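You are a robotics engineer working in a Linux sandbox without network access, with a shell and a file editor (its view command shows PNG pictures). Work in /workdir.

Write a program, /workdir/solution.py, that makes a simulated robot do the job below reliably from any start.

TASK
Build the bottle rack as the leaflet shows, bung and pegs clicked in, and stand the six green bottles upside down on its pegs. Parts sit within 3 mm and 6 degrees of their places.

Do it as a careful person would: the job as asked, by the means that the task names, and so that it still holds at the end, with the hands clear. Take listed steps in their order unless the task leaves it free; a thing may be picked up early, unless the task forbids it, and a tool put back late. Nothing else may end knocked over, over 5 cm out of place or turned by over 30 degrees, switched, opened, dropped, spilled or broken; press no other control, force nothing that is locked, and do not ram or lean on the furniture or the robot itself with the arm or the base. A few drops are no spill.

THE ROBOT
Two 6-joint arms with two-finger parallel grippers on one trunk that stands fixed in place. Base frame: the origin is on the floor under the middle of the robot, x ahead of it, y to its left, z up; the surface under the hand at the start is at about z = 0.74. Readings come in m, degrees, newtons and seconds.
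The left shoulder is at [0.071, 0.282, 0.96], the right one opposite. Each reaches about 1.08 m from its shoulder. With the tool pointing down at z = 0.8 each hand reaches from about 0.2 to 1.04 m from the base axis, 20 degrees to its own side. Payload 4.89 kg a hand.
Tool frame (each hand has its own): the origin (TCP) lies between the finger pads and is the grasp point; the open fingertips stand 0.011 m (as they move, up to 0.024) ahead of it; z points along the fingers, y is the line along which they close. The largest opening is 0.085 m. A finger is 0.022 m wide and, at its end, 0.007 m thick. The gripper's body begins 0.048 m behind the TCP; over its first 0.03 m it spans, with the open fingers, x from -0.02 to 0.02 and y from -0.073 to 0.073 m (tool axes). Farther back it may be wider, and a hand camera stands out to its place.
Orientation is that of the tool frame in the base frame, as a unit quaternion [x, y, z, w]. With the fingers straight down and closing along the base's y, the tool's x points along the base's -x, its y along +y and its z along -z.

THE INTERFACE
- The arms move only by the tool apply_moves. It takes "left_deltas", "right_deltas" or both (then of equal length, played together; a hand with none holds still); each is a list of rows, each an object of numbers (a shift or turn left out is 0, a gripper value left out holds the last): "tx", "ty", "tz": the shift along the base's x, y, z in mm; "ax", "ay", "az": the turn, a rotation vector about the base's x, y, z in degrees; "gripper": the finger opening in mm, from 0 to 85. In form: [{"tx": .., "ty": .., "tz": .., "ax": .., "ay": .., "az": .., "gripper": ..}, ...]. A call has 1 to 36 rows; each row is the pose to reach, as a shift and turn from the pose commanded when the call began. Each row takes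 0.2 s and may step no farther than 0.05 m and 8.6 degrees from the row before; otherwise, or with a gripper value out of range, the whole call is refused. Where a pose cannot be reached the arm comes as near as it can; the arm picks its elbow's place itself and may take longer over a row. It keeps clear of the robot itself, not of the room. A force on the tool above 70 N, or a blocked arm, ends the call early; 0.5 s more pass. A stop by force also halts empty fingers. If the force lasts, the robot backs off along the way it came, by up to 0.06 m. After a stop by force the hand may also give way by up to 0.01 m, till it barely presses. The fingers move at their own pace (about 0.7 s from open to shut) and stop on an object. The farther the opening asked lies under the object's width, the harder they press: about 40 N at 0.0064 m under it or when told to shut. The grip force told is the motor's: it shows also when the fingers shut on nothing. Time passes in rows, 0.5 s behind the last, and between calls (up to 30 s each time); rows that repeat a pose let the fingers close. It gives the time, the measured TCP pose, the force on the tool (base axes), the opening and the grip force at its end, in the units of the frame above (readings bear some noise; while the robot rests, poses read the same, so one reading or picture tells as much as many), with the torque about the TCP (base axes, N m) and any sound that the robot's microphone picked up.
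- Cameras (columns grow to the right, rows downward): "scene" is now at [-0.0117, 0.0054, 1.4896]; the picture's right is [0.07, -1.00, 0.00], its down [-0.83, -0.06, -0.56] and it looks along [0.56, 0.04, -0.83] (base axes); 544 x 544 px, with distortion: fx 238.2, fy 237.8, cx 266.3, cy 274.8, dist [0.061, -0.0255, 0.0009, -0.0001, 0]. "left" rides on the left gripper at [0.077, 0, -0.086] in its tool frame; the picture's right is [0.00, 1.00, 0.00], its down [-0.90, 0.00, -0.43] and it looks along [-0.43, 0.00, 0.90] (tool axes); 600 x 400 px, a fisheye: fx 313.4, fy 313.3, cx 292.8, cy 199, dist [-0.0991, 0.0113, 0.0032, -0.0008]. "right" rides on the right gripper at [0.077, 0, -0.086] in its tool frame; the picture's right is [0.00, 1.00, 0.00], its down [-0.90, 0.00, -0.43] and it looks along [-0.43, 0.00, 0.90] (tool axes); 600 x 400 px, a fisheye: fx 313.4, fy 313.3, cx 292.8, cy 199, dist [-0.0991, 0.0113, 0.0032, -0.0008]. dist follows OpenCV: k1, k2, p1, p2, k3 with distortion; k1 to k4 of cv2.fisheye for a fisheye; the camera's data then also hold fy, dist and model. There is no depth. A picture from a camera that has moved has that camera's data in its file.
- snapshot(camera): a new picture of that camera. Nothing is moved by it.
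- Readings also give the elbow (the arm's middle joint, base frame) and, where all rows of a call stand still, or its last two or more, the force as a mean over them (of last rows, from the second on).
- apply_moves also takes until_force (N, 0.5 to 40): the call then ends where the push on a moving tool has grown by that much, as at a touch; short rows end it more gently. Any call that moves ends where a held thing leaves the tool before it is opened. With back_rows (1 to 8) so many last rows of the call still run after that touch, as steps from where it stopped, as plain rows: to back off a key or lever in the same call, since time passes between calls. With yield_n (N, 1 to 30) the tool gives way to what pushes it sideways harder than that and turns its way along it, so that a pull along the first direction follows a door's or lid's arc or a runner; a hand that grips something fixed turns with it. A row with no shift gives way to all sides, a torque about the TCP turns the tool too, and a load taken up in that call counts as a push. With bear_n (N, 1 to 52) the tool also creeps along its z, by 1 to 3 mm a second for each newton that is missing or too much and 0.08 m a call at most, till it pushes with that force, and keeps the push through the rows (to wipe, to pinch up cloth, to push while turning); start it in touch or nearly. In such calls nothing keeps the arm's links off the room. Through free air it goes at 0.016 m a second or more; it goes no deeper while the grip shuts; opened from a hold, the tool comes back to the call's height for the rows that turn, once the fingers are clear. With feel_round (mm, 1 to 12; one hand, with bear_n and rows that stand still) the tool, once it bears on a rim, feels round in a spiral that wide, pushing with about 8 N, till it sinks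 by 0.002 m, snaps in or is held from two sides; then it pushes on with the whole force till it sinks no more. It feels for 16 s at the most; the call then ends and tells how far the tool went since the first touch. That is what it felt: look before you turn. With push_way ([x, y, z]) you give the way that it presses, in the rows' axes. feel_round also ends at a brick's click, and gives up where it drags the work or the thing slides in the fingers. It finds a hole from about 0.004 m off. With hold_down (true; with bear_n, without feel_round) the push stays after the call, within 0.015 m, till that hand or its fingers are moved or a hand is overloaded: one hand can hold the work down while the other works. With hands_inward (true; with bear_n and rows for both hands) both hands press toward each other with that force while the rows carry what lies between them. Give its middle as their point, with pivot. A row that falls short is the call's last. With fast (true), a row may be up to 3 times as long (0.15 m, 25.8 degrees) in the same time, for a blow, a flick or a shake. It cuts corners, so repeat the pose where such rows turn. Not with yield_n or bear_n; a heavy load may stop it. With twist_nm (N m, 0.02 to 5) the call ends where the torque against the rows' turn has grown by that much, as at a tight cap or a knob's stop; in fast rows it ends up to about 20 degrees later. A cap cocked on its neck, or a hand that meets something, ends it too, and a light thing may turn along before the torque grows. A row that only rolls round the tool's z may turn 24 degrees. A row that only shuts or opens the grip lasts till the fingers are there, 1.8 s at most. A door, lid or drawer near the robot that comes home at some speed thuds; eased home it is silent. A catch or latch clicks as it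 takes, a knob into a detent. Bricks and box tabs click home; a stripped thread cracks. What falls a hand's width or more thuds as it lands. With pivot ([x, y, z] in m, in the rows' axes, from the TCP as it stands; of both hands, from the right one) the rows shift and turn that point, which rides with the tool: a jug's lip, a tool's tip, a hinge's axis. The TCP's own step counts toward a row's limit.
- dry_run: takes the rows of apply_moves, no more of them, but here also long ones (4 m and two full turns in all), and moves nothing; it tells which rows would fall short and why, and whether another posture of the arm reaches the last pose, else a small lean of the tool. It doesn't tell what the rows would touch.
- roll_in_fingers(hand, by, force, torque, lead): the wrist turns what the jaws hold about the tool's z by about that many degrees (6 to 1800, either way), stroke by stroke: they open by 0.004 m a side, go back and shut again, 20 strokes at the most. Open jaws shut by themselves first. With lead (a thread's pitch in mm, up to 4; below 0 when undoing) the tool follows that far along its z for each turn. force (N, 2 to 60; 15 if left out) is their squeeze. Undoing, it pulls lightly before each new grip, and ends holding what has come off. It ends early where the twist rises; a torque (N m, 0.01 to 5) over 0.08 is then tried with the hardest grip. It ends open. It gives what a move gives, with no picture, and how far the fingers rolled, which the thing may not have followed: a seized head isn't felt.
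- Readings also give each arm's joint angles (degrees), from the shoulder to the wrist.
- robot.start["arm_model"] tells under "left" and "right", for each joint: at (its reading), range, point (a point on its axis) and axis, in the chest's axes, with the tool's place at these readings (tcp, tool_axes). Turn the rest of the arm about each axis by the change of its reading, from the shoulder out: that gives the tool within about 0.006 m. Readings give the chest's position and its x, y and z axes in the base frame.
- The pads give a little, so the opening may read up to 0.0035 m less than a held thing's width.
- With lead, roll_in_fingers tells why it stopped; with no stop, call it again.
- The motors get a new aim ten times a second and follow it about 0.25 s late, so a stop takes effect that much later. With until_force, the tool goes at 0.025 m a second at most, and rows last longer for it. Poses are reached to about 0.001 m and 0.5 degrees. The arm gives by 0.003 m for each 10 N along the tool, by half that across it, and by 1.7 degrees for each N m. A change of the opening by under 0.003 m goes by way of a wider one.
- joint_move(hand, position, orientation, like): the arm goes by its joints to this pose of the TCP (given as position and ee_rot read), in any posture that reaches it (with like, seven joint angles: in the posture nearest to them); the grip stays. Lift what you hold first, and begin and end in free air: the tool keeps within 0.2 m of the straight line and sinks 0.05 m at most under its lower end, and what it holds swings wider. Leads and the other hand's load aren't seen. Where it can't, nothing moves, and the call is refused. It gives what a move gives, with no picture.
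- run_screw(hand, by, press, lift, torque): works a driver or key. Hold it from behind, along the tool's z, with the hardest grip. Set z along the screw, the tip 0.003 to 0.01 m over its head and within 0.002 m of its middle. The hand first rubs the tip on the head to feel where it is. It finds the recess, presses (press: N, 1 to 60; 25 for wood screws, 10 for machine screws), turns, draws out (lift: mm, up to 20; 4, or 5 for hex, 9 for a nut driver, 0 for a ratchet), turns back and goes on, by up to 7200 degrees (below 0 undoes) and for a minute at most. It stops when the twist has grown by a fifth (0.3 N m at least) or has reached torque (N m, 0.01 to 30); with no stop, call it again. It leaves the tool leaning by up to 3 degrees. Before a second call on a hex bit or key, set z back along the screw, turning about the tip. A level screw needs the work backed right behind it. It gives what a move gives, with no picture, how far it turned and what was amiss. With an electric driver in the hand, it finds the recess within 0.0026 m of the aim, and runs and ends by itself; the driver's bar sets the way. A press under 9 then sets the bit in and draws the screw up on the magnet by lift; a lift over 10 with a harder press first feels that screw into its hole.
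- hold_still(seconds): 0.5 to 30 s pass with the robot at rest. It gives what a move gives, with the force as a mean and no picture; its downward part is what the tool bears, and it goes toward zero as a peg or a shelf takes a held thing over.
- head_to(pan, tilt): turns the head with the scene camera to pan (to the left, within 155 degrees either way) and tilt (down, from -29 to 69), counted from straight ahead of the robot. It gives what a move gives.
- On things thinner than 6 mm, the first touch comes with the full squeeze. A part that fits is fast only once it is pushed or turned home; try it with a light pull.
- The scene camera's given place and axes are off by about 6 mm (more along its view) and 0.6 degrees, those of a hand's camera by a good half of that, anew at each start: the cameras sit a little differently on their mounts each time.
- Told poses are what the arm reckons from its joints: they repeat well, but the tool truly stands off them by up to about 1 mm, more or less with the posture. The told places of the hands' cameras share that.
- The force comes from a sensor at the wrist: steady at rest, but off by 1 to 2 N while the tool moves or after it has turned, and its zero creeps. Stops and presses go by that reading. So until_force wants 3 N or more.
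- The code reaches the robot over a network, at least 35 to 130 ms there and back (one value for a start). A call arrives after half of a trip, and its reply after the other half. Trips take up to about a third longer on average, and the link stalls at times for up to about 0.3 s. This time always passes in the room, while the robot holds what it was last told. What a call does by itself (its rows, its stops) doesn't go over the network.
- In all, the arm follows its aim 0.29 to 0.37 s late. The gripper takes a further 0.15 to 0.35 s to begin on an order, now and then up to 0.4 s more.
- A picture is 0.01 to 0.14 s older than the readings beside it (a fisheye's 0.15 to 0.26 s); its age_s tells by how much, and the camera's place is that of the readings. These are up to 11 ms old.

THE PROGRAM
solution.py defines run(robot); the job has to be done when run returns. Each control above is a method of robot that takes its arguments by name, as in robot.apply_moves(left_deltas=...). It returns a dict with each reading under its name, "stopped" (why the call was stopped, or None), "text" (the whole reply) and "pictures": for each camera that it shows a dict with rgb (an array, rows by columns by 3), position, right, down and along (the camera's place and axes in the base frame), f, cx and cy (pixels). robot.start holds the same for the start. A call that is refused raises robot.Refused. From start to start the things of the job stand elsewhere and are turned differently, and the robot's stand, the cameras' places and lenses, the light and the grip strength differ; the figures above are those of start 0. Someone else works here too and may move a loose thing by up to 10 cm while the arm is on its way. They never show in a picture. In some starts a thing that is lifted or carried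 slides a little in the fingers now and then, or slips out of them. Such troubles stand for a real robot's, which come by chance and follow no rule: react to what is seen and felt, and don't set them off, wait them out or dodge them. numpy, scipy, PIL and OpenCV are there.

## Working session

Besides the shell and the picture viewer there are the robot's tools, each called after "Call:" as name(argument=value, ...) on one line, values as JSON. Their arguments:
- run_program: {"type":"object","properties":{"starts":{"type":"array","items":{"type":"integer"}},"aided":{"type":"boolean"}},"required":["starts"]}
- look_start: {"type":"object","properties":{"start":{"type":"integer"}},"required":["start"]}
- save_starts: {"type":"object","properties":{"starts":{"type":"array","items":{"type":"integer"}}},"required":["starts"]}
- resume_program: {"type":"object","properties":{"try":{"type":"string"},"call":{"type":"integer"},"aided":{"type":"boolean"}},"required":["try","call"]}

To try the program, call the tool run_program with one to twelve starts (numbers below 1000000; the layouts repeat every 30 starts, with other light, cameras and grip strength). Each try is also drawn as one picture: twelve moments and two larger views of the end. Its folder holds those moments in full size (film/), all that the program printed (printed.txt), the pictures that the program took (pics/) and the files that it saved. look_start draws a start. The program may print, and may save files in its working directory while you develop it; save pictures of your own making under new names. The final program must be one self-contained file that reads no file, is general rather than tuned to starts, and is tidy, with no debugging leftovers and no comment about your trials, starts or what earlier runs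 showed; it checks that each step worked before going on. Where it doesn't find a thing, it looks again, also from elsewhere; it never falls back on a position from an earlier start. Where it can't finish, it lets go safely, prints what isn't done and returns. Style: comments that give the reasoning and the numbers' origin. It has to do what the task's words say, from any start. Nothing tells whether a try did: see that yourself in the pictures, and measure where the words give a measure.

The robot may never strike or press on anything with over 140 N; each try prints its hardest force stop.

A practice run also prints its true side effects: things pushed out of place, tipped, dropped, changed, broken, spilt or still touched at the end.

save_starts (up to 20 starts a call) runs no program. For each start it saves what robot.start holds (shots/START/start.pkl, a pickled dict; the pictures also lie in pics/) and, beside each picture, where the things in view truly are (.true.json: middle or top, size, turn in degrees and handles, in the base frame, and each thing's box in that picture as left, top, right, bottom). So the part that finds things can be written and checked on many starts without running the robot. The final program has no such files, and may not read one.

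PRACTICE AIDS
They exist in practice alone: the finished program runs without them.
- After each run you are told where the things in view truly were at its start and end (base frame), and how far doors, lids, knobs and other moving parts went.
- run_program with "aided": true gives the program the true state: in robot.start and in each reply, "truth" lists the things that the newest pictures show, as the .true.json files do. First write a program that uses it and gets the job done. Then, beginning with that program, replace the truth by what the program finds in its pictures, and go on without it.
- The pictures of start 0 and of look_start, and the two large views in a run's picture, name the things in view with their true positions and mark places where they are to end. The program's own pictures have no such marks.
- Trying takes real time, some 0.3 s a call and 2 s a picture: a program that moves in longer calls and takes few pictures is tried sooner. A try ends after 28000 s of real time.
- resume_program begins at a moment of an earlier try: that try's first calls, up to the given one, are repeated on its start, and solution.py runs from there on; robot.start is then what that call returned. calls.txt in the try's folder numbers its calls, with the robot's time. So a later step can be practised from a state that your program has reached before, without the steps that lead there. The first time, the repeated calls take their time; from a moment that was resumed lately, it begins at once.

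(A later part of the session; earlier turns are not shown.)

```bash
cd /workdir && cat src/e_arm.py
```

```text
# Moving

# What a hand holds: the thing, where it sits in the tool frame, and the opening that it keeps.
Load = namedtuple("Load", "thing held gap")


class Arm:
    """One arm: its kinematics, its camera, and moves given as poses in the base frame."""

    def __init__(self, robot, name):
        self.robot, self.name = robot, name
        self.side = 1 if name == "left" else -1
        model = robot.start["arm_model"][name]
        point, lateral = np.array(model["point"]), np.array(model["axis"][1])
        self.base = point[0] + robot.start["chest position"]
        self.upper, self.fore = (np.linalg.norm(np.cross(point[b] - point[a], lateral)) for a, b in ((1, 3), (3, 4)))
        self.wrist_link = abs((point[6] - point[5]) @ model["axis"][5])
        self.wrist_offset = abs((point[6] - point[0]) @ lateral)
        self.tool_length = (model["tcp"] - point[5]) @ np.array(model["tool_axes"][2])
        self.pads = Thing(PADS, np.zeros(3))
        self.load = None
        self.clicked = False
        self.read(robot.start)
        self.commanded = self.position, self.axes
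        self.pose = pose_of(self.position, self.axes)

    def read(self, reply):
        self.position = np.array(reply[self.name + "_position"])
        self.axes = Rotation.from_quat(reply[self.name + "_ee_rot"]).as_matrix()
        self.gap = reply[self.name + "_finger_gap"]
        self.clicked |= "snap" in str(reply.get("heard"))
        if self.load:
            self.load.thing.become(self.load.held.carried(self.position, self.axes))

    def hold(self, thing):
        self.load = Load(thing, thing.relative_to(self.position, self.axes), self.gap)

    def look(self):
        view = View(self.robot.snapshot(camera=self.name)["pictures"][self.name], self.position, self.axes, self.gap)
        view.calibrate(self.pads)
        return view

    def posture(self, pose):
        """Closed-form inverse kinematics, elbow up: how much reach is left, whether the joints
        allow the pose, and spheres round the wrist and the end of the forearm."""
        axes = axes_of(pose)
        wrist = pose[:3] - self.tool_length * axes[:, 2] - self.base
        radius = max(np.hypot(wrist[0], wrist[1]), self.wrist_offset)
        heading = np.arctan2(wrist[1], wrist[0]) + self.side * np.arcsin(self.wrist_offset / radius)
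        ahead = np.array([np.cos(heading), np.sin(heading), 0.0])
        inward = self.side * np.array([ahead[1], -ahead[0], 0.0])
        pitch = np.arctan2(-axes[:, 2] @ ahead, -axes[2, 2])
        link = np.cos(pitch) * ahead - np.sin(pitch) * UP
        roll = np.arctan2(link @ axes[:, 1], -link @ axes[:, 0])
        knee = wrist - self.wrist_link * link
        span = np.hypot(knee @ ahead, knee[2])
        elbow = np.arccos(np.clip((span ** 2 - self.upper ** 2 - self.fore ** 2)
                                  / (2 * self.upper * self.fore), -1, 1))
        forearm = np.arctan2(knee @ ahead, knee[2]) + np.arctan2(
            self.upper * np.sin(elbow), self.fore + self.upper * np.cos(elbow))
        # The joints' ranges less a margin; a tool square to the arm's plane is a singularity.
        allowed = (np.degrees(elbow) < 155 and -55 < np.degrees(forearm - pitch) < 262
                   and abs(axes[:, 2] @ inward) < 0.97 and abs(np.degrees(roll)) < 165 and radius > 0.22)
        end = knee - self.wrist_offset * inward
        back = -np.sin(forearm) * ahead - np.cos(forearm) * UP
        centres = [wrist, knee, knee - 0.02 * link, (knee + end) / 2, end, end + 0.08 * back, end + 0.16 * back]
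        spheres = np.c_[self.base + np.array(centres), np.full(len(centres), 0.048)]
        return self.upper + self.fore - span, allowed, spheres

    def reaches(self, pose):
        spare, allowed, _ = self.posture(pose)
        return allowed and spare >= 0.005

    def spheres(self, pose, gap, load=None):
        local = np.vstack([hand_spheres(gap)] + ([load.held.spheres()] if load else []))
        return np.vstack([np.c_[pose[:3] + local[:, :3] @ axes_of(pose).T, local[:, 3]], self.posture(pose)[2]])

    def choose(self, options, gap, rise, things):
        """Of (cost, pose) options, the best that can be come down to by the rise without touching the things.
        A quarter turn away from a relaxed wrist costs 1, and so does each 5 mm of room less than 25 mm."""
        obstacles, best = spheres_of(thing for thing in things if thing.kind is not PAN), (np.inf, None)
        for cost, pose in sorted(options, key=lambda option: option[0]):
            heading = heading_of(pose[:3] - self.base)
            pose = pose_at(pose[:3], heading + wrap(pose[3] - heading), *pose[4:])
            cost += abs(pose[3] - heading / 2) / 90
            if cost < best[0] and self.reaches(pose) and self.reaches(shifted(pose, UP * rise)):
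                body = self.spheres(pose, gap)
                bulk = body[body[:, 3] > 0.01]
                # All but the fingers must stay above the rims of the pan and the trays.
                room = min(clearance(body, obstacles), (bulk[:, 2] - bulk[:, 3]).min() - TABLE_Z - PAN.height)
                cost += max(0, 0.025 - room) / 0.005
                if room > 0.001 and cost < best[0]:
                    best = cost, pose
        if best[1] is None:
            raise Setback("the %s hand has no room or no reach there" % self.name)
        return best[1]

    @staticmethod
    def line(start, end, step=0.045):
        """Poses from start to end, in steps that one row may take (0.05 m and 8.6 degrees)."""
        probes = [axes_of(pose) for pose in np.linspace(start, end, 7)]
        arc = 6 * max(angle_between(a, b) for a, b in zip(probes, probes[1:]))
        rows = int(max(1, np.ceil(np.linalg.norm(end[:3] - start[:3]) / step), np.ceil(arc / 8.0)))
        return list(np.linspace(start, end, rows + 1)[1:])

    def play(self, poses, gap=None, settle=0, **options):
        """Run through poses and stand still for settle rows. Returns True if a touch that was asked for ended it."""
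        poses = list(poses) + [poses[-1]] * settle
        if angle_between(axes_of(poses[0]), self.commanded[1]) > 8.5:
            poses.insert(0, self.pose)
        for first in range(0, len(poses), 36):
            part, rows = poses[first:first + 36], []
            for pose in part:
                turn = Rotation.from_matrix(axes_of(pose) @ self.commanded[1].T).as_rotvec(degrees=True)
                values = np.r_[(pose[:3] - self.commanded[0]) * 1000, turn]
                rows.append(dict(zip(("tx", "ty", "tz", "ax", "ay", "az"), values.tolist())))
            if gap is not None and first == 0:
                rows[0]["gripper"] = float(np.clip(gap * 1000, 0, 85))
            reply = self.robot.apply_moves(**{self.name + "_deltas": rows}, **options)
            self.read(reply)
            stopped, short = reply["stopped"] or "", "out of reach" in reply["text"]
            if stopped or short or "bear_n" in options:
                # Rows count from the commanded pose, which the robot resets in these cases.
                self.pose = min([self.pose] + part, key=lambda pose: angle_between(axes_of(pose), self.axes))
                self.take_measured_pose()
            else:
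                self.pose, self.commanded = part[-1], (part[-1][:3], axes_of(part[-1]))
            if self.load and ("left the tool" in stopped or self.gap < self.load.gap / 2):
                thing, self.load = self.load.thing, None
                thing.lost = True
                raise Setback("a %s slipped out of the %s hand" % (thing.kind.name, self.name))
            if "as was asked" in stopped:
                return True
            if stopped or (short and np.linalg.norm(self.position - part[-1][:3]) > 0.01):
                raise Setback(stopped or "the %s arm fell short" % self.name)
        return False

    def take_measured_pose(self):
        self.pose = np.r_[self.position, self.pose[3:]]
        self.commanded = self.position, self.axes

    def move(self, pose, step=0.035, **options):
        return self.play(self.line(self.pose, pose, step), **options)

    def lift(self, height, **options):
        self.move(shifted(self.pose, UP * height), 0.015, **options)

    def move_exactly(self, pose, **options):
        """Move through free air, and take out what earlier stops have left of an offset."""
        for _ in range(2):
            self.move(pose, 0.02, settle=2, **options)
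            if np.linalg.norm(self.position - pose[:3]) < 0.0006 and angle_between(axes_of(pose), self.axes) < 0.4:
                break
            self.take_measured_pose()

    def lower(self, pose, force):
        """Go gently toward a pose until something resists. Returns by how much the hand stays above it."""
        for _ in range(4):
            height = self.position[2]
            touched = self.move(pose, 0.005, settle=1, until_force=force)
            # A glancing touch ends the call as well, so only a stop without headway counts.
            if not touched or height - self.position[2] < 0.003 or self.position[2] - pose[2] < 0.002:
                break
        return self.position[2] - pose[2]

    def fingers(self, gap):
        self.play([self.pose], gap=gap, settle=1)

    def release(self, gap):
        self.load = None
        self.fingers(gap)
        self.take_measured_pose()

    def within_reach(self, pose):
        """The pose, drawn in toward the arm's base as far as its reach demands."""
        inward = unit((self.base - pose[:3]) * [1, 1, 0])
        for _ in range(8):
            lack = 0.004 - self.posture(pose)[0]
            if lack <= 0:
                break
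            pose = shifted(pose, (lack + 0.001) * inward)
        return pose

    def travel(self, goal, things, gap=None, lowest=0.0):
        """Go up, across and down, at the least height that clears the things well, and come to rest."""
        start = self.pose
        across = [start] + self.line(start, goal, 0.04)
        obstacles, loose = spheres_of(things), spheres_of(thing for thing in things if thing.kind is not LEAFLET)
        # Loose things may have been shifted by 0.1 m since they were seen, so a long way allows for that.
        slack = min(0.1, apart(start, goal) / 2)
        lowest, best = max(lowest, min(start[2], goal[2])), (-np.inf, None)
        for height in np.arange(lowest, max(1.22, lowest + 0.01), 0.015):
            level = [self.within_reach(shifted(pose, UP * max(0, height - pose[2]))) for pose in across]
            body = np.vstack([self.spheres(pose, max(self.gap, gap or 0), self.load) for pose in level])
            room = min(clearance(body, obstacles), clearance(body, loose, slack),
                       (body[:, 2] - body[:, 3]).min() - TABLE_Z - 0.01)
            if room > best[0] + 0.002:
                best = room, level
            if room > 0.015:
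                break
        poses = []
        for a, b in zip([start] + best[1], best[1] + [goal]):
            if not np.allclose(a, b):
                poses += self.line(a, b)
        self.play(poses or [goal], gap=gap, settle=2)
```

```bash
cd /workdir && cat dev/skeleton.py; cat dev/lab.py
```

```text
import pickle
class Load:
    def __init__(s,gap,pts): s.gap=gap; s.p=np.array(pts)
    def spheres(s): return s.p
class Spy:
    """logs unexplained movement of things"""
    def __init__(s,robot):
        s.r=robot; s.start=robot.start; s.Refused=robot.Refused; s.n=0; s.last=robot.start
        s.T=[dict(t) for t in robot.start['truth'] if 'tray' not in t['name']]; s.held={}; s.rel={}
    def __getattr__(s,k):
        def f(**kw):
            r=getattr(s.r,k)(**kw); s.n+=1; prev=s.last
            if 'left_position' in r: s.last=r
            from scipy.optimize import linear_sum_assignment
            for name in set(t['name'] for t in s.T):
                old=[t for t in s.T if t['name']==name]; new=[t for t in r['truth'] if t['name']==name]
                if not new: continue
                C=np.array([[np.linalg.norm(np.array(a['centre'])-b['centre'])**0.5 for b in new] for a in old])
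                for i,j in zip(*linear_sum_assignment(C)):
                    d=np.array(new[j]['centre'])-old[i]['centre']
                    if np.linalg.norm(d)>0.006 and not any(old[i] is v for v in s.held.values()):
                        print('  !MOVED call',s.n,r.get('time_s'),name,old[i]['centre'],'by',d.round(3),'yaw',old[i]['yaw'],new[j]['yaw'],'tilt',new[j]['tilt'],'hands',prev['left_position'],prev['right_position'],'->',s.last['left_position'],s.last['right_position'])
                    old[i].update(new[j])
            if 'left_position' in r:
              for h,t in s.held.items():
                R=Rotation.from_quat(r[h+'_ee_rot']).as_matrix(); rel=R.T@(np.array(t['centre'])-r[h+'_position'])
                if h in s.rel and np.linalg.norm(rel-s.rel[h])>0.0022: print('  !SLID call',s.n,r['time_s'],h,t['name'],'tool',((rel-s.rel[h])*1000).round(1),'world',(R@(rel-s.rel[h])*1000).round(1),'tilt',t['tilt'],'at',t['centre'],'gap',r[h+'_finger_gap'],'tcp',prev[h+'_position'],r[h+'_position'])
                s.rel[h]=rel
            ex=[l for l in r['text'].split('\n') if not l.startswith(('left_','right_','chest','head','time_s','stops so','pictures','heard: snap')) and 'joints allow' not in l and 'as was asked' not in l]
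            if ex and k!='snapshot': print('  !TEXT call',s.n,ex)
            return r
        return f
def run(robot):
    robot=Spy(robot)
    L,R=Arm(robot,'left'),Arm(robot,'right')
    def things(n): return [t for t in robot.T if n in t['name']]
    def foot(t): return np.array([*t['centre'][:2],t['foot_top_z'][0]])
    def snap(arm,tag):
        n=arm if isinstance(arm,str) else arm.name
        r=robot.snapshot(camera=n); p=dict(r['pictures'][n]); p['png']=cv2.imencode('.png',p.pop('rgb'))[1]
        pickle.dump(dict(p,truth=robot.T,held=robot.held,hand=n,arms={a.name:(a.position,a.axes,a.gap) for a in(L,R)}),open('%03d_%s.pkl'%(robot.n,tag),'wb'))
    pan=things('drip')[0]
    def panpt(x,y,z): return foot(pan)+about('z',pan['yaw'])@[x,y,z]
    def obst(skip=None):
        o=[]
        for t in robot.T:
            if t is skip or any(t is v for v in robot.held.values()): continue
            x,y,z=foot(t); top=t['foot_top_z'][1]
            if 'beer' in t['name']: o+=[(x,y,x,y,0.028,z+0.105),(x,y,x,y,0.014 if t['tilt']<20 else 0.028,top)]
            if 'e peg' in t['name']: o+=[(x,y,x,y,0.008,top)]
        o.append((0.5,0,0.5,0,2,0.735))
        return np.array(o)
    def choose(arm,p,slant,gap,rise,ob,yaws=None,prefer=0):
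        best=None; h=heading_of(p-arm.base)
        for sl in (slant,slant+15):
          for yaw in (h+np.arange(-90,91,10) if yaws is None else [h+wrap(y-h) for y in yaws]):
            P=pose_at(p,yaw,sl)
            if not(arm.reaches(P) and arm.reaches(shifted(P,UP*rise))): continue
            c=clearance(arm.spheres(P,gap),ob[:-1])
            cost=abs(wrap(yaw-h/2-prefer))/90+max(0,0.025-c)*200
            if best is None or cost<best[0]: best=(cost,P,c)
          if best is not None: break
          print('  more slant')
        if best is None: raise Setback('no reach')
        if best[2]<0.008: print('  tight',best[2])
        return best[1]
    def look(arm,p,dist,yaws,slants,tag,gap=None):
        for sl in slants:
            for yaw in yaws:
                P=pose_at(p,yaw,sl); P=shifted(P,-axes_of(P)@(CAMERA_ALONG*dist+CAMERA_AT))
                if arm.reaches(P) and clearance(arm.spheres(P,0.085),obst())>0.02:
                    arm.travel(P,obst(),gap=gap); snap(arm,tag); return
        print('no look',tag)
    def take(arm,t,spheres):
        arm.fingers(0); robot.held[arm.name]=t; robot.rel[arm.name]=arm.axes.T@(np.array(t['centre'])-arm.position)
        if arm.gap<0.005: raise Setback('missed')
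        arm.load=Load(arm.gap,[(*(arm.axes.T@(np.array(c)-arm.position)),r) for c,r in spheres])
    def free(arm,gap):
        arm.load=None; robot.held.pop(arm.name,None); arm.fingers(gap); arm.take_measured_pose()
    def pick(arm,t,h,slant,gap,height,rad,tag,lk=True):
        p=foot(t); rise=height-h+0.045
        P=choose(arm,p+UP*h,slant,gap,rise,obst(t)); yaw=P[3]
        if lk: look(arm,p+UP*height/2,0.27,sorted([yaw-50,yaw+50],key=abs)+[yaw],(0,15,30),tag+'_look',0.085)
        for i in range(3):
            p=foot(t); P=choose(arm,p+UP*h,slant,gap,rise,obst(t))
            arm.travel(shifted(P,UP*rise),obst(),gap=gap); snap(arm,tag+'_hover')
            if apart(p,foot(t))<0.003: break
        arm.move_exactly(P)
        take(arm,t,[(p+UP*z,rad) for z in np.arange(rad,height,rad)])
        arm.shift(UP*rise)
    def push(dst,h,tag):
        slant=R.pose[4]
        for i in range(3):
            p=dst(); P=choose(R,p+UP*h,slant,0.035,0.05,obst())
            R.travel(shifted(P,UP*0.05),obst()); snap(R,tag+'_over')
            if apart(p,dst())<0.003: break
        off=foot(robot.held['right'])-R.position
        R.move_exactly(pose_at(p-off+UP*0.012,*P[3:]))
        R.play([R.pose],settle=12,bear_n=15,push_way=[0,0,-1]); R.take_measured_pose()
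        ok='snap' in R.heard
        if not ok: print(tag,'push',ok,round((R.position+off-p)[2]*1000,1),R.force)
        return ok
    def attempt(f,*a):
        for i in range(2):
            try: return f(*a)
            except Setback as e:
                print('SETBACK',robot.n,repr(e))
                for arm in(L,R):
                    t=robot.held.get(arm.name)
                    if t is not None:
                        free(arm,0.085); robot.hold_still(seconds=3); print('   lies',t); snap(arm,'drop')
                        if t['centre'][2]>0.7: look(arm,np.array(t['centre']),0.27,(0,30,-30),(0,15,30),'drop_look'); look(arm,np.array(t['centre']),0.27,(70,-70),(0,15,30),'drop_look')
                        if t['tilt']>10 or t['centre'][2]<0.7: return
    high=np.array([(0.5,0,0.5,0,2,1.06)])
    for arm,pts in((L,((0.72,0.35),(0.47,0.15),(0.42,0.5))),(R,((0.72,-0.2),(0.72,-0.45),(0.47,-0.1),(0.42,-0.5)))):
        for x,y in pts: arm.travel(pose_at([x,y,1.11],0),high); snap(arm,'survey')
    snap('scene','scene')
    for arm in(L,R):
        h=heading_of(foot(pan)-arm.base)
        look(arm,foot(pan),0.32,(h/2,h),(-10,0,10,20),'calib')
        for d in(-60,60):
            arm.travel(arm.within_reach(pose_at(panpt(DRAIN_X,0,0.14),h/2+d)),obst()); snap(arm,'calib')
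        if arm is L: L.travel(pose_at([0.42,0.5,1.08],0),obst())
    def bung():
        pick(R,things('bung')[0],0.0365,0,0.04,0.024,0.011,'bung')
        push(lambda:panpt(DRAIN_X,0,0.005),0.0365,'bung'); free(R,0.035); R.shift(UP*0.04)
    attempt(bung)
    def rail(t,side):
        look(R,foot(t),0.28,(0,),(-20,-10,0,10),'rail_look',0.085)
        for i in range(3):
            p=foot(t); P=pose_at(p+UP*0.028,wrap(t['yaw'],180))
            R.travel(shifted(P,UP*0.05),obst(),gap=0.054); snap(R,'rail_hover')
            if apart(p,foot(t))<0.003: break
        R.move_exactly(P)
        take(R,t,[(p+axes_of(P)[:,0]*x+UP*0.02,0.025) for x in np.linspace(-.115,.115,7)]); R.shift(UP*0.05)
        for i in range(3):
            p=panpt(0,side*SEAT_Y,0.004); P=choose(R,p+UP*0.028,0,0.056,0.04,obst(),[pan['yaw'],pan['yaw']+180])
            R.travel(shifted(P,UP*0.04),obst()); snap(R,'rail_over')
            if apart(p,panpt(0,side*SEAT_Y,0))<0.003: break
        R.move_exactly(shifted(P,UP*0.017)); R.move(shifted(P,-UP*0.002),step=0.003,settle=1)
        free(R,0.056); R.shift(UP*0.04); print('rail',t['foot_top_z'],t['tilt'])
        look(R,foot(pan),0.28,(20,40),(-10,0,10,20),'rail_in',0.085)
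    rails=things('rail')
    for t,side in zip(rails,(1,-1)): attempt(rail,t,side)
    def peg(t,r,x,i):
        pick(R,t,0.06,25,0.04,0.08,0.015,'peg',i%2==0)
        push(lambda:foot(r)+about('z',r['yaw'])@[x,0,RAIL_HEIGHT],0.06,'peg'); free(R,0.035); R.shift(UP*0.05)
    pegs=things('e peg')
    for i,t in enumerate(pegs): attempt(peg,t,rails[i//3],(i%3-1)*STUD_PITCH,i)
    look(R,foot(pan),0.3,(20,40),(-10,0,10,20),'pegs_in',0.085)
    H=np.array([0.52,0.07,1.0])
    R.travel(pose_at([0.52,-0.3,1.05],0,30),obst())
    def bottle(t,pg,i):
        pick(L,t,0.146,30,0.06,0.15,0.028,'bottle',i%2==0)
        L.travel(pose_at(H+UP*0.1,110,30),obst(),settle=0); L.move(pose_at(H,180,30,90),settle=2); snap(L,'bottle_level'); print('level',((t['centre']-L.position)*1000).round(),t['tilt'],L.gap,end=' ')
        c=np.array(t['centre']); G=pose_at(c+unit(c-L.position)*0.063,0,30,90)
        R.move(shifted(G,[0,-0.08,0]),gap=0.085,settle=2)
        if i%2==0: snap(R,'bottle_meet')
        R.move_exactly(G); take(R,t,[(c+[0,y,0],0.028) for y in(-0.05,0,0.047)])
        free(L,0.06); L.shift([0,0.08,0],settle=2); print('given',((t['centre']-R.position)*1000).round(),t['tilt'],R.gap,end=' ')
        L.move(pose_at([0.48,0.45,1.08],30,30))
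        R.move(pose_at([0.52,-0.1,1.1],0,30))
        for i in range(3):
            p=foot(pg); P=choose(R,p+UP*0.15,30,0.068,0.085,obst())
            R.travel(shifted(P,UP*0.09),obst()); snap(R,'bottle_over')
            if apart(p,foot(pg))<0.003: break
        off=(np.array(t['centre'])-R.position); print('over',(off*1000).round(1),t['tilt'],end=' ')
        P=shifted(P,-off*[1.5,1.5,0])
        R.move_exactly(shifted(P,UP*0.076)); R.move(shifted(P,-UP*0.01),step=0.005,until_force=6); print('down',((R.position-p)*1000).round(1)[2],end=' ')
        free(R,0.068); R.shift(UP*0.05,step=0.015); print('placed',((np.array(t['centre'])-foot(pg))*1000).round(1),t['tilt'])
    done=[t for t in sorted(pegs[:3],key=lambda t:-apart(t['centre'],R.base))+sorted(pegs[3:],key=lambda t:-apart(t['centre'],R.base)) if abs(foot(t)[2]-0.758)<0.002]
    for i,(t,pg) in enumerate(zip(things('beer'),done)):
        attempt(bottle,t,pg,i)
        attempt(lambda:R.travel(pose_at([0.52,-0.3,1.05],0,30),obst(),settle=0))
    look(R,foot(pan)+UP*0.15,0.25,(20,40),(0,10,20),'done',0.085); snap('scene','done_scene')
    print('.'*3000)
import sys,glob,pickle,time; sys.path.insert(0,'/workdir/dev')
for _f in sorted(glob.glob('/workdir/src/*.py')): exec(compile(open(_f).read(),_f,'exec'))
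np.set_printoptions(precision=2,suppress=True,linewidth=200)
KINDS={'drip pan':PAN,'peg rail':RAIL,'drain bung':BUNG,'bottle peg':PEG,'stubby beer bottle':BOTTLE}
def true_thing(t):
    k=KINDS[t['name']]; A=about('z',t['yaw'])
    if t['tilt']>170: A=A@about('x',180)
    th=Thing(k,np.array(t['centre'])-A[:,2]*t['size'][2]/2,A); th.t=t
    if t['tilt']<3: th.foot[2]=t['foot_top_z'][0]
    return th
def views(run,pat,mounts=None):
    out=[]
    for f in sorted(glob.glob(f'/workdir/runs/{run}/{pat}.pkl')):
        d=pickle.load(open(f,'rb'))
        if d['hand']=='scene': continue
        d['rgb']=cv2.imdecode(d['png'],1); p,A,g=d['arms'][d['hand']]
        v=View(d,p,A,g); v.d=d; v.name=f.split('/')[-1][:-4]; v.side=d['hand']; v.gap=g
        v.truth=[true_thing(t) for t in d['truth'] if t['name'] in KINDS]
        v.held={h:[x for x in v.truth if x.t is t][0] for h,t in d.get('held',{}).items()}
        if mounts: v.mount(mounts[v.side])
        out.append(v)
    return out
def draw(v,things,z=2,crop=None,hand=True,gam=0.7):
    im=cv2.resize((255*(v.d['rgb'][:,:,::-1]/255.)**gam).astype(np.uint8),None,fx=z,fy=z,interpolation=cv2.INTER_CUBIC)
    for pieces,c in [([t.at(p) for p in t.kind.pieces],(0,255,255)) for t in things]+([(v.hand,(255,0,255))] if hand else []):
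        for p in pieces:
            for u in v.project(v.rim(p)[0]): cv2.circle(im,tuple(np.int32((u+.5)*z)),1 if z>2 else 0,c,-1)
    if crop is not None:
        u=np.int32(v.project(crop[0])*z); w,h=crop[1:]; im=cv2.getRectSubPix(im,(w,h),(float(np.clip(u[0],0,im.shape[1]-1)),float(np.clip(u[1],0,im.shape[0]-1))))
    cv2.putText(im,v.name,(3,12),0,0.4,(255,255,0)); return im
def show(T,cols):
    H=max(t.shape[0] for t in T); W=max(t.shape[1] for t in T)
    T=[cv2.copyMakeBorder(t,0,H-t.shape[0]+2,0,W-t.shape[1]+2,0) for t in T]
    while len(T)%cols: T.append(T[0]*0)
    cv2.imwrite('/workdir/view/v.png',np.vstack([np.hstack(T[i:i+cols]) for i in range(0,len(T),cols)]))
RUNS=['014_start0','015_start1','015_start9','015_start14','015_start19']
def start_views(s):
    import common
    st=common.load(s); out=[]
    for h in('left','right'):
        d=st['pictures'][h]; v=View(d,np.array(st[h+'_position']),Rotation.from_quat(st[h+'_ee_rot']).as_matrix(),st[h+'_finger_gap'])
        v.d=d; v.name=f'{s} {h}'; v.side=h; v.truth=[true_thing(t) for t in common.truth(s)]; v.gap=st[h+'_finger_gap']; out.append(v)
    return out
def mounts(run): return {s:Thing(PADS,*p) for s,p in pickle.load(open('/tmp/mounts.pkl','rb'))[run].items()}
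def err(f,T):
    t=min((t for t in T if t.kind is f.kind),key=lambda t:apart(t.middle,f.middle))
    return np.r_[(f.middle-t.middle)*1000,wrap(f.yaw-t.yaw,180) if f.kind in FLAT else f.tilt-t.t['tilt'],f.match*100,f.seen]
AREA=(0.25,-0.72,1.15,0.72)
```

```bash
cd /workdir && for r in 015_start9 015_start19 015_start14; do echo == $r; head -c 5000 runs/$r/printed.txt | sed 's/\.\.\.\.*//'; echo; done; head -30 runs/015_start9/calls.txt; cat dev/mock.py; cat dev/common.py; cat dev/m.py
```

```text
== 015_start9
  !SLID call 49 84.5 right peg rail tool [0.4 0.6 2.9] world [-0.5 -0.5 -2.9] tilt 0 at [0.496, 0.078, 0.793] gap 0.0461 tcp [0.5348, -0.148, 0.822] [0.4956, 0.0781, 0.8119]
rail [0.744, 0.767] 0
rail [0.744, 0.767] 0
  !SLID call 164 286.3 left stubby beer bottle tool [ 2.4 -0.2  2.7] world [-0.7  0.3 -3.6] tilt 0 at [0.383, 0.465, 0.864] gap 0.0256 tcp [0.3828, 0.4647, 0.8904] [0.3835, 0.4645, 0.939]
  !SLID call 165 288.4 left stubby beer bottle tool [106.7  31.1 127.6] world [ -15.5   40.5 -163.6] tilt 0 at [0.385, 0.457, 0.819] gap 0.0 tcp [0.3835, 0.4645, 0.939] [0.4017, 0.4159, 1.0576]
  !TEXT call 165 ['stopped in row 8 (left hand): the held thing left the tool; the commanded pose is now the measured one']
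SETBACK 165 Dropped('it slipped out of the left hand')
   lies {'name': 'stubby beer bottle', 'centre': [0.385, 0.457, 0.819], 'size': [0.056, 0.056, 0.15], 'yaw': 69.0, 'tilt': 0, 'foot_top_z': [0.744, 0.894]}
level [  3. -73.   0.] 90 0.0259 given [-3. 64.  0.] 90 0.0551 over [ -2.3  -1.6 -64.2] 179 down 152.4 placed [-1.  0. 88.] 180
  !SLID call 206 367.5 left stubby beer bottle tool [1.2 0.  2.4] world [ 0.1  0.1 -2.7] tilt 0 at [0.422, 0.325, 0.865] gap 0.0263 tcp [0.4221, 0.3249, 0.8899] [0.4221, 0.325, 0.9386]
level [ -1. -74.  -1.] 90 0.0259 given [ 1. 63.  0.] 90 0.0544   !SLID call 218 400.6 right stubby beer bottle tool [3.5 0.2 5.3] world [-0.4 -0.2 -6.3] tilt 177 at [0.496, 0.08, 0.929] gap 0.0544 tcp [0.5203, -0.1004, 1.1004] [0.4958, 0.0788, 0.9977]
over [  0.2   1.2 -68.7] 177 down 157.1 placed [ 0.  1. 88.] 180
  !SLID call 233 425.0 left stubby beer bottle tool [0.9 0.1 2.3] world [ 0.4 -0.  -2.4] tilt 0 at [0.635, 0.361, 0.865] gap 0.0263 tcp [0.6346, 0.3606, 0.8904] [0.6344, 0.3606, 0.9388]
  !SLID call 234 429.8 left stubby beer bottle tool [ 1.6 -1.3  4.2] world [ 0.9  1.1 -4.4] tilt 1 at [0.52, 0.072, 1.022] gap 0.0252 tcp [0.6344, 0.3606, 0.9388] [0.5199, 0.0703, 1.1002]
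level [ -1. -78.  -1.] 90 0.0252 given [ 1. 64.  1.] 90 0.0547 over [  0.5   0.6 -63.2] 179 down 151.7 placed [ 1.  0. 88.] 180
  !SLID call 258 478.5 left stubby beer bottle tool [1.3 0.3 2.2] world [ 0.   0.3 -2.6] tilt 0 at [0.527, 0.35, 0.866] gap 0.0263 tcp [0.527, 0.3497, 0.89] [0.5271, 0.3494, 0.9396]
level [ -0. -74.   0.] 90 0.0259 given [ 1. 64.  0.] 90 0.0547 over [  0.1   0.3 -62.6] 180 down 150.9 placed [ 1.  0. 88.] 180
  !SLID call 284 535.7 left stubby beer bottle tool [ 0.4 -0.   2.7] world [ 1.   0.1 -2.5] tilt 0 at [0.605, 0.492, 0.865] gap 0.0259 tcp [0.6039, 0.4914, 0.8906] [0.6039, 0.4914, 0.9391]
level [ -1. -74.  -0.] 90 0.0259 given [ 1. 64.  0.] 90 0.0547 over [  0.4  -0.5 -63.7] 180 down 151.5 placed [ 0.  1. 88.] 180
  !SLID call 310 591.0 left stubby beer bottle tool [ 1.  -0.1  3. ] world [ 0.5 -0.5 -3.1] tilt 0 at [0.623, 0.166, 0.86] gap 0.0256 tcp [0.623, 0.1652, 0.887] [0.6227, 0.1656, 0.9351]
level [  0. -75.   0.] 90 0.0256 given [-0. 64. -1.] 90 0.0547 over [ -0.6  -0.8 -65.7] 179 down 153.4 placed [ 1.  0. 88.] 180

== 015_start19
rail [0.744, 0.767] 0
  !SLID call 66 113.2 right peg rail tool [-0.6  0.7  2.5] world [ 0.6  0.7 -2.5] tilt 0 at [0.627, 0.123, 0.794] gap 0.0461 tcp [0.7955, -0.4317, 0.818] [0.6259, 0.1224, 0.8125]
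rail [0.744, 0.767] 0
  !SLID call 164 282.9 left stubby beer bottle tool [ 1.6 -0.1  2.6] world [-0.1 -0.1 -3. ] tilt 0 at [0.699, 0.422, 0.864] gap 0.0259 tcp [0.6988, 0.4215, 0.8911] [0.6989, 0.4216, 0.9391]
level [ -0. -75.   0.] 90 0.0259 given [ 0. 64. -0.] 90 0.0547 over [  1.1   0.  -63.5] 180 down 151.5 placed [-1.  0. 88.] 180
  !SLID call 188 334.3 left stubby beer bottle tool [2.1 0.1 3.7] world [ 0.   0.1 -4.3] tilt 0 at [0.754, 0.338, 0.863] gap 0.0256 tcp [0.7536, 0.3381, 0.8903] [0.7537, 0.3382, 0.9386]
level [ -1. -75.  -1.] 90 0.0256 given [ 1. 62. -0.] 90 0.0544 over [  1.4   0.2 -61.6] 180 down 149.7 placed [-1.  0. 88.] 180
  !SLID call 215 391.4 left stubby beer bottle tool [-33.3 -31.7 113.9] world [ 83.1 -39.2 -81.5] tilt 78 at [0.861, 0.193, 0.781] gap 0.0 tcp [0.7798, 0.2322, 0.888] [0.7798, 0.2324, 0.9355]
SETBACK 215 Dropped('it slipped out of the left hand')
  !MOVED call 216 393.5 stubby beer bottle [0.861, 0.193, 0.781] by [-0.035 -0.023 -0.013] yaw -66.0 41.0 tilt 90 hands [0.7798, 0.2324, 0.9355] [0.5196, -0.2999, 1.05] -> [0.7798, 0.2323, 0.9357] [0.5197, -0.3, 1.05]
   lies {'name': 'stubby beer bottle', 'centre': [0.826, 0.17, 0.768], 'size': [0.056, 0.056, 0.15], 'yaw': 41.0, 'tilt': 90, 'foot_top_z': [0.733, 0.803]}
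  !SLID call 228 411.9 left stubby beer bottle tool [ 1.5 -0.1  2.2] world [-0.2 -0.1 -2.7] tilt 0 at [0.645, 0.305, 0.864] gap 0.0259 tcp [0.6444, 0.3049, 0.8906] [0.6448, 0.305, 0.9383]
level [ -1. -75.  -0.] 90 0.0259 given [ 0. 63. -0.] 90 0.0547 over [  1.   -0.1 -63.1] 180 down 151.0 placed [ 0. -1. 88.] 180
  !SLID call 252 466.9 left stubby beer bottle tool [0.9 0.2 2.2] world [ 0.3  0.2 -2.4] tilt 0 at [0.815, 0.443, 0.865] gap 0.0256 tcp [0.8147, 0.4427, 0.8913] [0.8145, 0.4425, 0.9397]
level [ -0. -75.  -0.] 90 0.0256 given [ 0. 64.  0.] 90 0.0547 over [ -0.6   0.7 -63.6] 180 down 151.5 placed [ 1. -1. 88.] 180
  !SLID call 278 521.4 left stubby beer bottle tool [1.7 0.2 2.8] world [ 0.1  0.2 -3.3] tilt 0 at [0.514, 0.229, 0.86] gap 0.0259 tcp [0.5136, 0.2286, 0.8864] [0.5137, 0.2285, 0.9347]
level [  0. -75.  -1.] 90 0.0259 given [-0. 64. -0.] 89 0.0544 over [ -0.9  -0.2 -62.8] 179 down 150.5 placed [ 1.  1. 88.] 180

== 015_start14
  !SLID call 39 66.1 right drain bung tool [ 0.5 -0.8  2.2] world [-0.2 -0.9 -2.2] tilt 0 at [0.649, 0.125, 0.767] gap 0.0128 tcp [0.6494, 0.1264, 0.8319] [0.6496, 0.1254, 0.7931]
rail [0.744, 0.767] 0
  !SLID call 68 113.3 right peg rail tool [ 0.3  0.3 42.4] world [ -0.3  -0.6 -42.4] tilt 0 at [0.69, 0.07, 0.755] gap 0.0 tcp [0.6345, -0.2244, 0.822] [0.6906, 0.0701, 0.8144]
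  !TEXT call 68 ['stopped in row 16 (right hand): the held thing left the tool; the commanded pose is now the measured one']
SETBACK 68 Dropped('it slipped out of the right hand')
   lies {'name': 'peg rail', 'centre': [0.69, 0.07, 0.755], 'size': [0.264, 0.046, 0.023], 'yaw': 77.0, 'tilt': 0, 'foot_top_z': [0.744, 0.767]}
rail [0.744, 0.767] 0
  !SLID call 179 308.7 left stubby beer bottle tool [ 2.3 -0.2  3.2] world [ 0.3 -0.3 -3.9] tilt 0 at [0.52, 0.07, 1.026] gap 0.0256 tcp [0.4591, 0.2398, 0.9347] [0.5195, 0.0702, 1.1006]
level [  1. -75.  -0.] 90 0.0256 given [-1. 63. -1.] 90 0.0544 over [ -1.2   0.8 -63. ] 180 down 150.4 placed [ 1.  0. 88.] 180
  !SLID call 203 360.6 left stubby beer bottle tool [ 2.4 -0.4 -0.9] world [ 1.2 -2.2 -0.4] tilt 1 at [0.522, 0.067, 1.027] gap 0.026 tcp [0.7123, 0.5169, 0.9387] [0.5202, 0.0702, 1.1001]
level [  3. -74.  -1.] 90 0.026 given [-2. 64. -1.] 89 0.0552 over [ -1.8   0.1 -63.8] 179 down 151.4 placed [ 0. -1. 88.] 180
level [  4. -74.  -1.] 90 0.026 given [-3. 65. -1.] 90 0.0556 over [ -1.6   0.  -63.7] 179 down 151.7 placed [ 0. -1. 88.] 180
level [  2. -74.   0.] 90 0.026 given [-1. 63.  0.] 90 0.0556 over [ -1.    0.9 -63.2] 180 down 150.9 placed [ 1.  0. 88.] 180
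level [  2. -74.  -0.] 90 0.026 given [-1. 64.  0.] 90 0.0556 over [  0.   -1.3 -62.8] 180 down 150.9 placed [ 0.  1. 88.] 180
  !SLID call 302 573.2 left stubby beer bottle tool [0.7 0.2 2.3] world [ 0.5  0.2 -2.3] tilt 0 at [0.726, 0.402, 0.865] gap 0.0264 tcp [0.7259, 0.4024, 0.8907] [0.7255, 0.4022, 0.939]
level [  0. -74.  -1.] 89 0.0264 given [-0. 64.  0.] 89 0.0544 over [ -0.7   0.5 -62.8] 179 down 151.5 placed [ 0.  1. 88.] 180

1 2.6 s apply_moves
2 2.8 s snapshot
3 5.8 s apply_moves
4 5.9 s snapshot
5 8.8 s apply_moves
6 9.0 s snapshot
7 10.9 s apply_moves
8 11.2 s snapshot
9 13.8 s apply_moves
10 13.8 s snapshot
11 17.3 s apply_moves
12 17.4 s snapshot
13 20.8 s apply_moves
14 20.9 s snapshot
15 21.0 s snapshot
16 24.6 s apply_moves
17 24.7 s snapshot
18 27.5 s apply_moves
19 27.6 s snapshot
20 32.0 s apply_moves
21 32.2 s snapshot
22 36.0 s apply_moves
23 40.1 s apply_moves
24 40.2 s snapshot
25 43.0 s apply_moves
26 43.1 s snapshot
27 47.4 s apply_moves
28 47.6 s snapshot
29 51.8 s apply_moves
30 52.0 s snapshot
"""kinematic stand-in for the robot, to catch coding errors before a real try"""
import sys; sys.path.insert(0,'/workdir/dev'); sys.path.insert(0,'/workdir')
from common import *
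import base, copy
from scipy.spatial.transform import Rotation as Rot
class Mock:
    class Refused(Exception): pass
    def __init__(s,n):
        s.start=load(n); s.T=truth(n); s.start['truth']=copy.deepcopy(s.T); s.t=0; s.calls=0; s.pics=0
        s.P={h:(np.array(s.start[h+'_position']),Rot.from_quat(s.start[h+'_ee_rot']).as_matrix()) for h in('left','right')}; s.g={'left':.085,'right':.085}; s.held={}
    def rep(s,text=''):
        r=dict(stopped=None,text=text,time_s=s.t,truth=copy.deepcopy(s.T),pictures={})
        for h,(p,R) in s.P.items(): r.update({h+'_position':list(p),h+'_ee_rot':Rot.from_matrix(R).as_quat(),h+'_finger_gap':s.g[h],h+'_wrist_force':[0,0,0]})
        return r
    def hold_still(s,seconds): s.t+=seconds; return s.rep()
    def snapshot(s,camera):
        s.pics+=1; r=s.rep(); r['pictures']={camera:s.start['pictures'][camera]}; return r
    def apply_moves(s,left_deltas=None,right_deltas=None,**kw):
        s.calls+=1; text=''
        for h,rows in(('left',left_deltas),('right',right_deltas)):
            if not rows: continue
            assert len(rows)<=36; s.t+=0.2*len(rows)+0.7; p0,R0=s.P[h]
            for r in rows:
                p=p0+np.array([r[k] for k in('tx','ty','tz')])/1000; R=Rot.from_rotvec([r[k] for k in('ax','ay','az')],degrees=True).as_matrix()@R0
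                assert np.linalg.norm(p-s.P[h][0])<=0.05 and np.degrees(Rot.from_matrix(R@s.P[h][1].T).magnitude())<=8.6
                q,L=base.ik(h,p,R); q0,_=base.ik(h,*s.P[h])
                if L>0.8165 or abs(q[3])>175 or not 12<q[2]<168 or np.abs(q-q0).max()>30: print('MOCK: bad pose',h,s.calls,p.round(3),q.round(),round(L,3))
                s.P[h]=(p,R)
                if h in s.held:
                    t,rel=s.held[h]; c=p+R@rel; t['foot_top_z']=[z+c[2]-t['centre'][2] for z in t['foot_top_z']]; t['centre']=list(c)
                if 'gripper' in r:
                    s.g[h]=r['gripper']/1000; s.held.pop(h,None)
                    if r['gripper']==0:
                        t=min(s.T[1:],key=lambda t:np.linalg.norm((p-t['centre'])*[1,1,0.5])); s.held[h]=(t,R.T@(t['centre']-p)); s.g[h]=0.02
        if 'bear_n' in kw:
            h='right'; p,R=s.P[h]; s.P[h]=(p-[0,0,.012],R)
            if h in s.held:
                t,rel=s.held[h]; t['foot_top_z']=[z-.012 for z in t['foot_top_z']]; t['centre'][2]-=.012
        r=s.rep('time_s')
        if 'bear_n' in kw: r['heard']='snap'
        return r
if __name__=='__main__':
    import solution,os; os.chdir('/tmp')
    for n in map(int,sys.argv[1:]):
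        m=Mock(n); solution.run(m); print(n,'time',m.t,'calls',m.calls,'pics',m.pics)
import json, pickle, numpy as np, cv2
def load(s):
    return pickle.load(open(f'/workdir/shots/{s}/start.pkl','rb'))
def truth(s):
    out=[]
    for c in ('scene','left','right'):
        for t in json.load(open(f'/workdir/shots/{s}/pics/000_{c}.true.json'))['things']:
            if not any(o['name']==t['name'] and o['centre']==t['centre'] for o in out): out.append(t)
    return out
import sys,glob,pickle,cv2,numpy as np
# usage: m.py scale cols run:prefix ...
sc=float(sys.argv[1]); cols=int(sys.argv[2]); T=[]; run=None
for a in sys.argv[3:]:
    if ':' in a: run,a=a.split(':')
    for f in sorted(glob.glob(f'/workdir/runs/{run}/{a}*.p[kn][lg]')):
        if f.endswith('pkl'):
            d=pickle.load(open(f,'rb')); im=cv2.imdecode(d['png'],1)[:,:,::-1].copy()
        else: im=cv2.imread(f)
        im=cv2.resize(im,None,fx=sc,fy=sc,interpolation=cv2.INTER_AREA if sc<1 else cv2.INTER_CUBIC)
        cv2.putText(im,f.split('/')[3][4:]+' '+f.split('/')[-1][:-4],(3,12),0,0.42,(0,255,255)); T.append(im)
H=max(t.shape[0] for t in T); W=max(t.shape[1] for t in T)
T=[cv2.copyMakeBorder(t,0,H-t.shape[0],0,W-t.shape[1],0) for t in T]
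while len(T)%cols: T.append(T[0]*0)
cv2.imwrite('/workdir/view/v.png',np.vstack([np.hstack(T[i:i+cols]) for i in range(0,len(T),cols)]))
```

View /workdir/runs/015_start9/film.png

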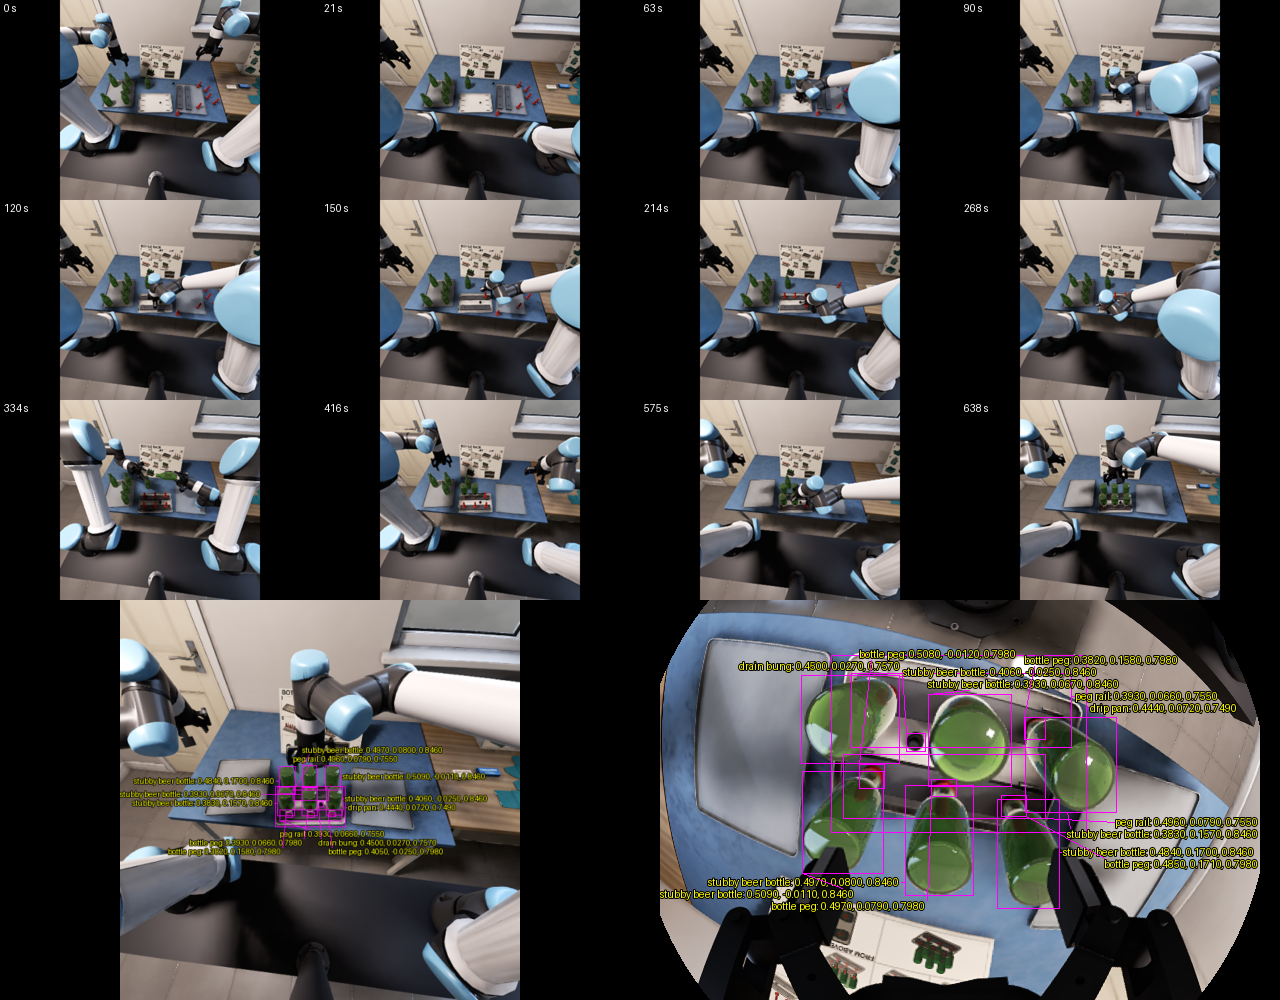

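```bash
cd /workdir && sed -i 's/v.mount(/v.calibrate(/; s/f.kind in FLAT/f.kind not in ROUND/' dev/lab.py && ls /tmp/mounts.pkl; ls runs/015_start9/*.pkl | sed 's/.*\///' | tr '\n' ' '; python dev/m.py 0.7 3 015_start9:040 050 055 060 084 171 173 183
```

```text
/tmp/mounts.pkl
002_survey.pkl 004_survey.pkl 006_survey.pkl 008_survey.pkl 010_survey.pkl 012_survey.pkl 014_survey.pkl 015_scene.pkl 017_calib.pkl 019_calib.pkl 021_calib.pkl 024_calib.pkl 026_calib.pkl 028_calib.pkl 030_bung_look.pkl 032_bung_hover.pkl 037_bung_over.pkl 043_rail_look.pkl 045_rail_hover.pkl 050_rail_over.pkl 057_rail_in.pkl 059_rail_look.pkl 061_rail_hover.pkl 067_rail_over.pkl 073_rail_in.pkl 075_peg_look.pkl 077_peg_hover.pkl 083_peg_over.pkl 090_peg_hover.pkl 096_peg_over.pkl 103_peg_look.pkl 105_peg_hover.pkl 111_peg_over.pkl 117_peg_hover.pkl 123_peg_over.pkl 130_peg_look.pkl 132_peg_hover.pkl 138_peg_over.pkl 145_peg_hover.pkl 150_peg_over.pkl 156_pegs_in.pkl 159_bottle_look.pkl 161_bottle_hover.pkl 168_drop.pkl 170_drop_look.pkl 172_drop_look.pkl 174_bottle_look.pkl 176_bottle_hover.pkl 183_bottle_level.pkl 185_bottle_meet.pkl 194_bottle_over.pkl 202_bottle_hover.pkl 209_bottle_level.pkl 219_bottle_over.pkl 227_bottle_look.pkl 229_bottle_hover.pkl 236_bottle_level.pkl 238_bottle_meet.pkl 247_bottle_over.pkl 255_bottle_hover.pkl 261_bottle_level.pkl 270_bottle_over.pkl 278_bottle_look.pkl 280_bottle_hover.pkl 287_bottle_level.pkl 289_bottle_meet.pkl 298_bottle_over.pkl 306_bottle_hover.pkl 313_bottle_level.pkl 322_bottle_over.pkl 329_done.pkl 330_done_scene.pkl 
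```

```bash
cd /workdir && python dev/m.py 0.8 3 015_start9:037 050 057 083 150 183 185 194 270 298 322 015_start19:220
```

```text
(no output)
```

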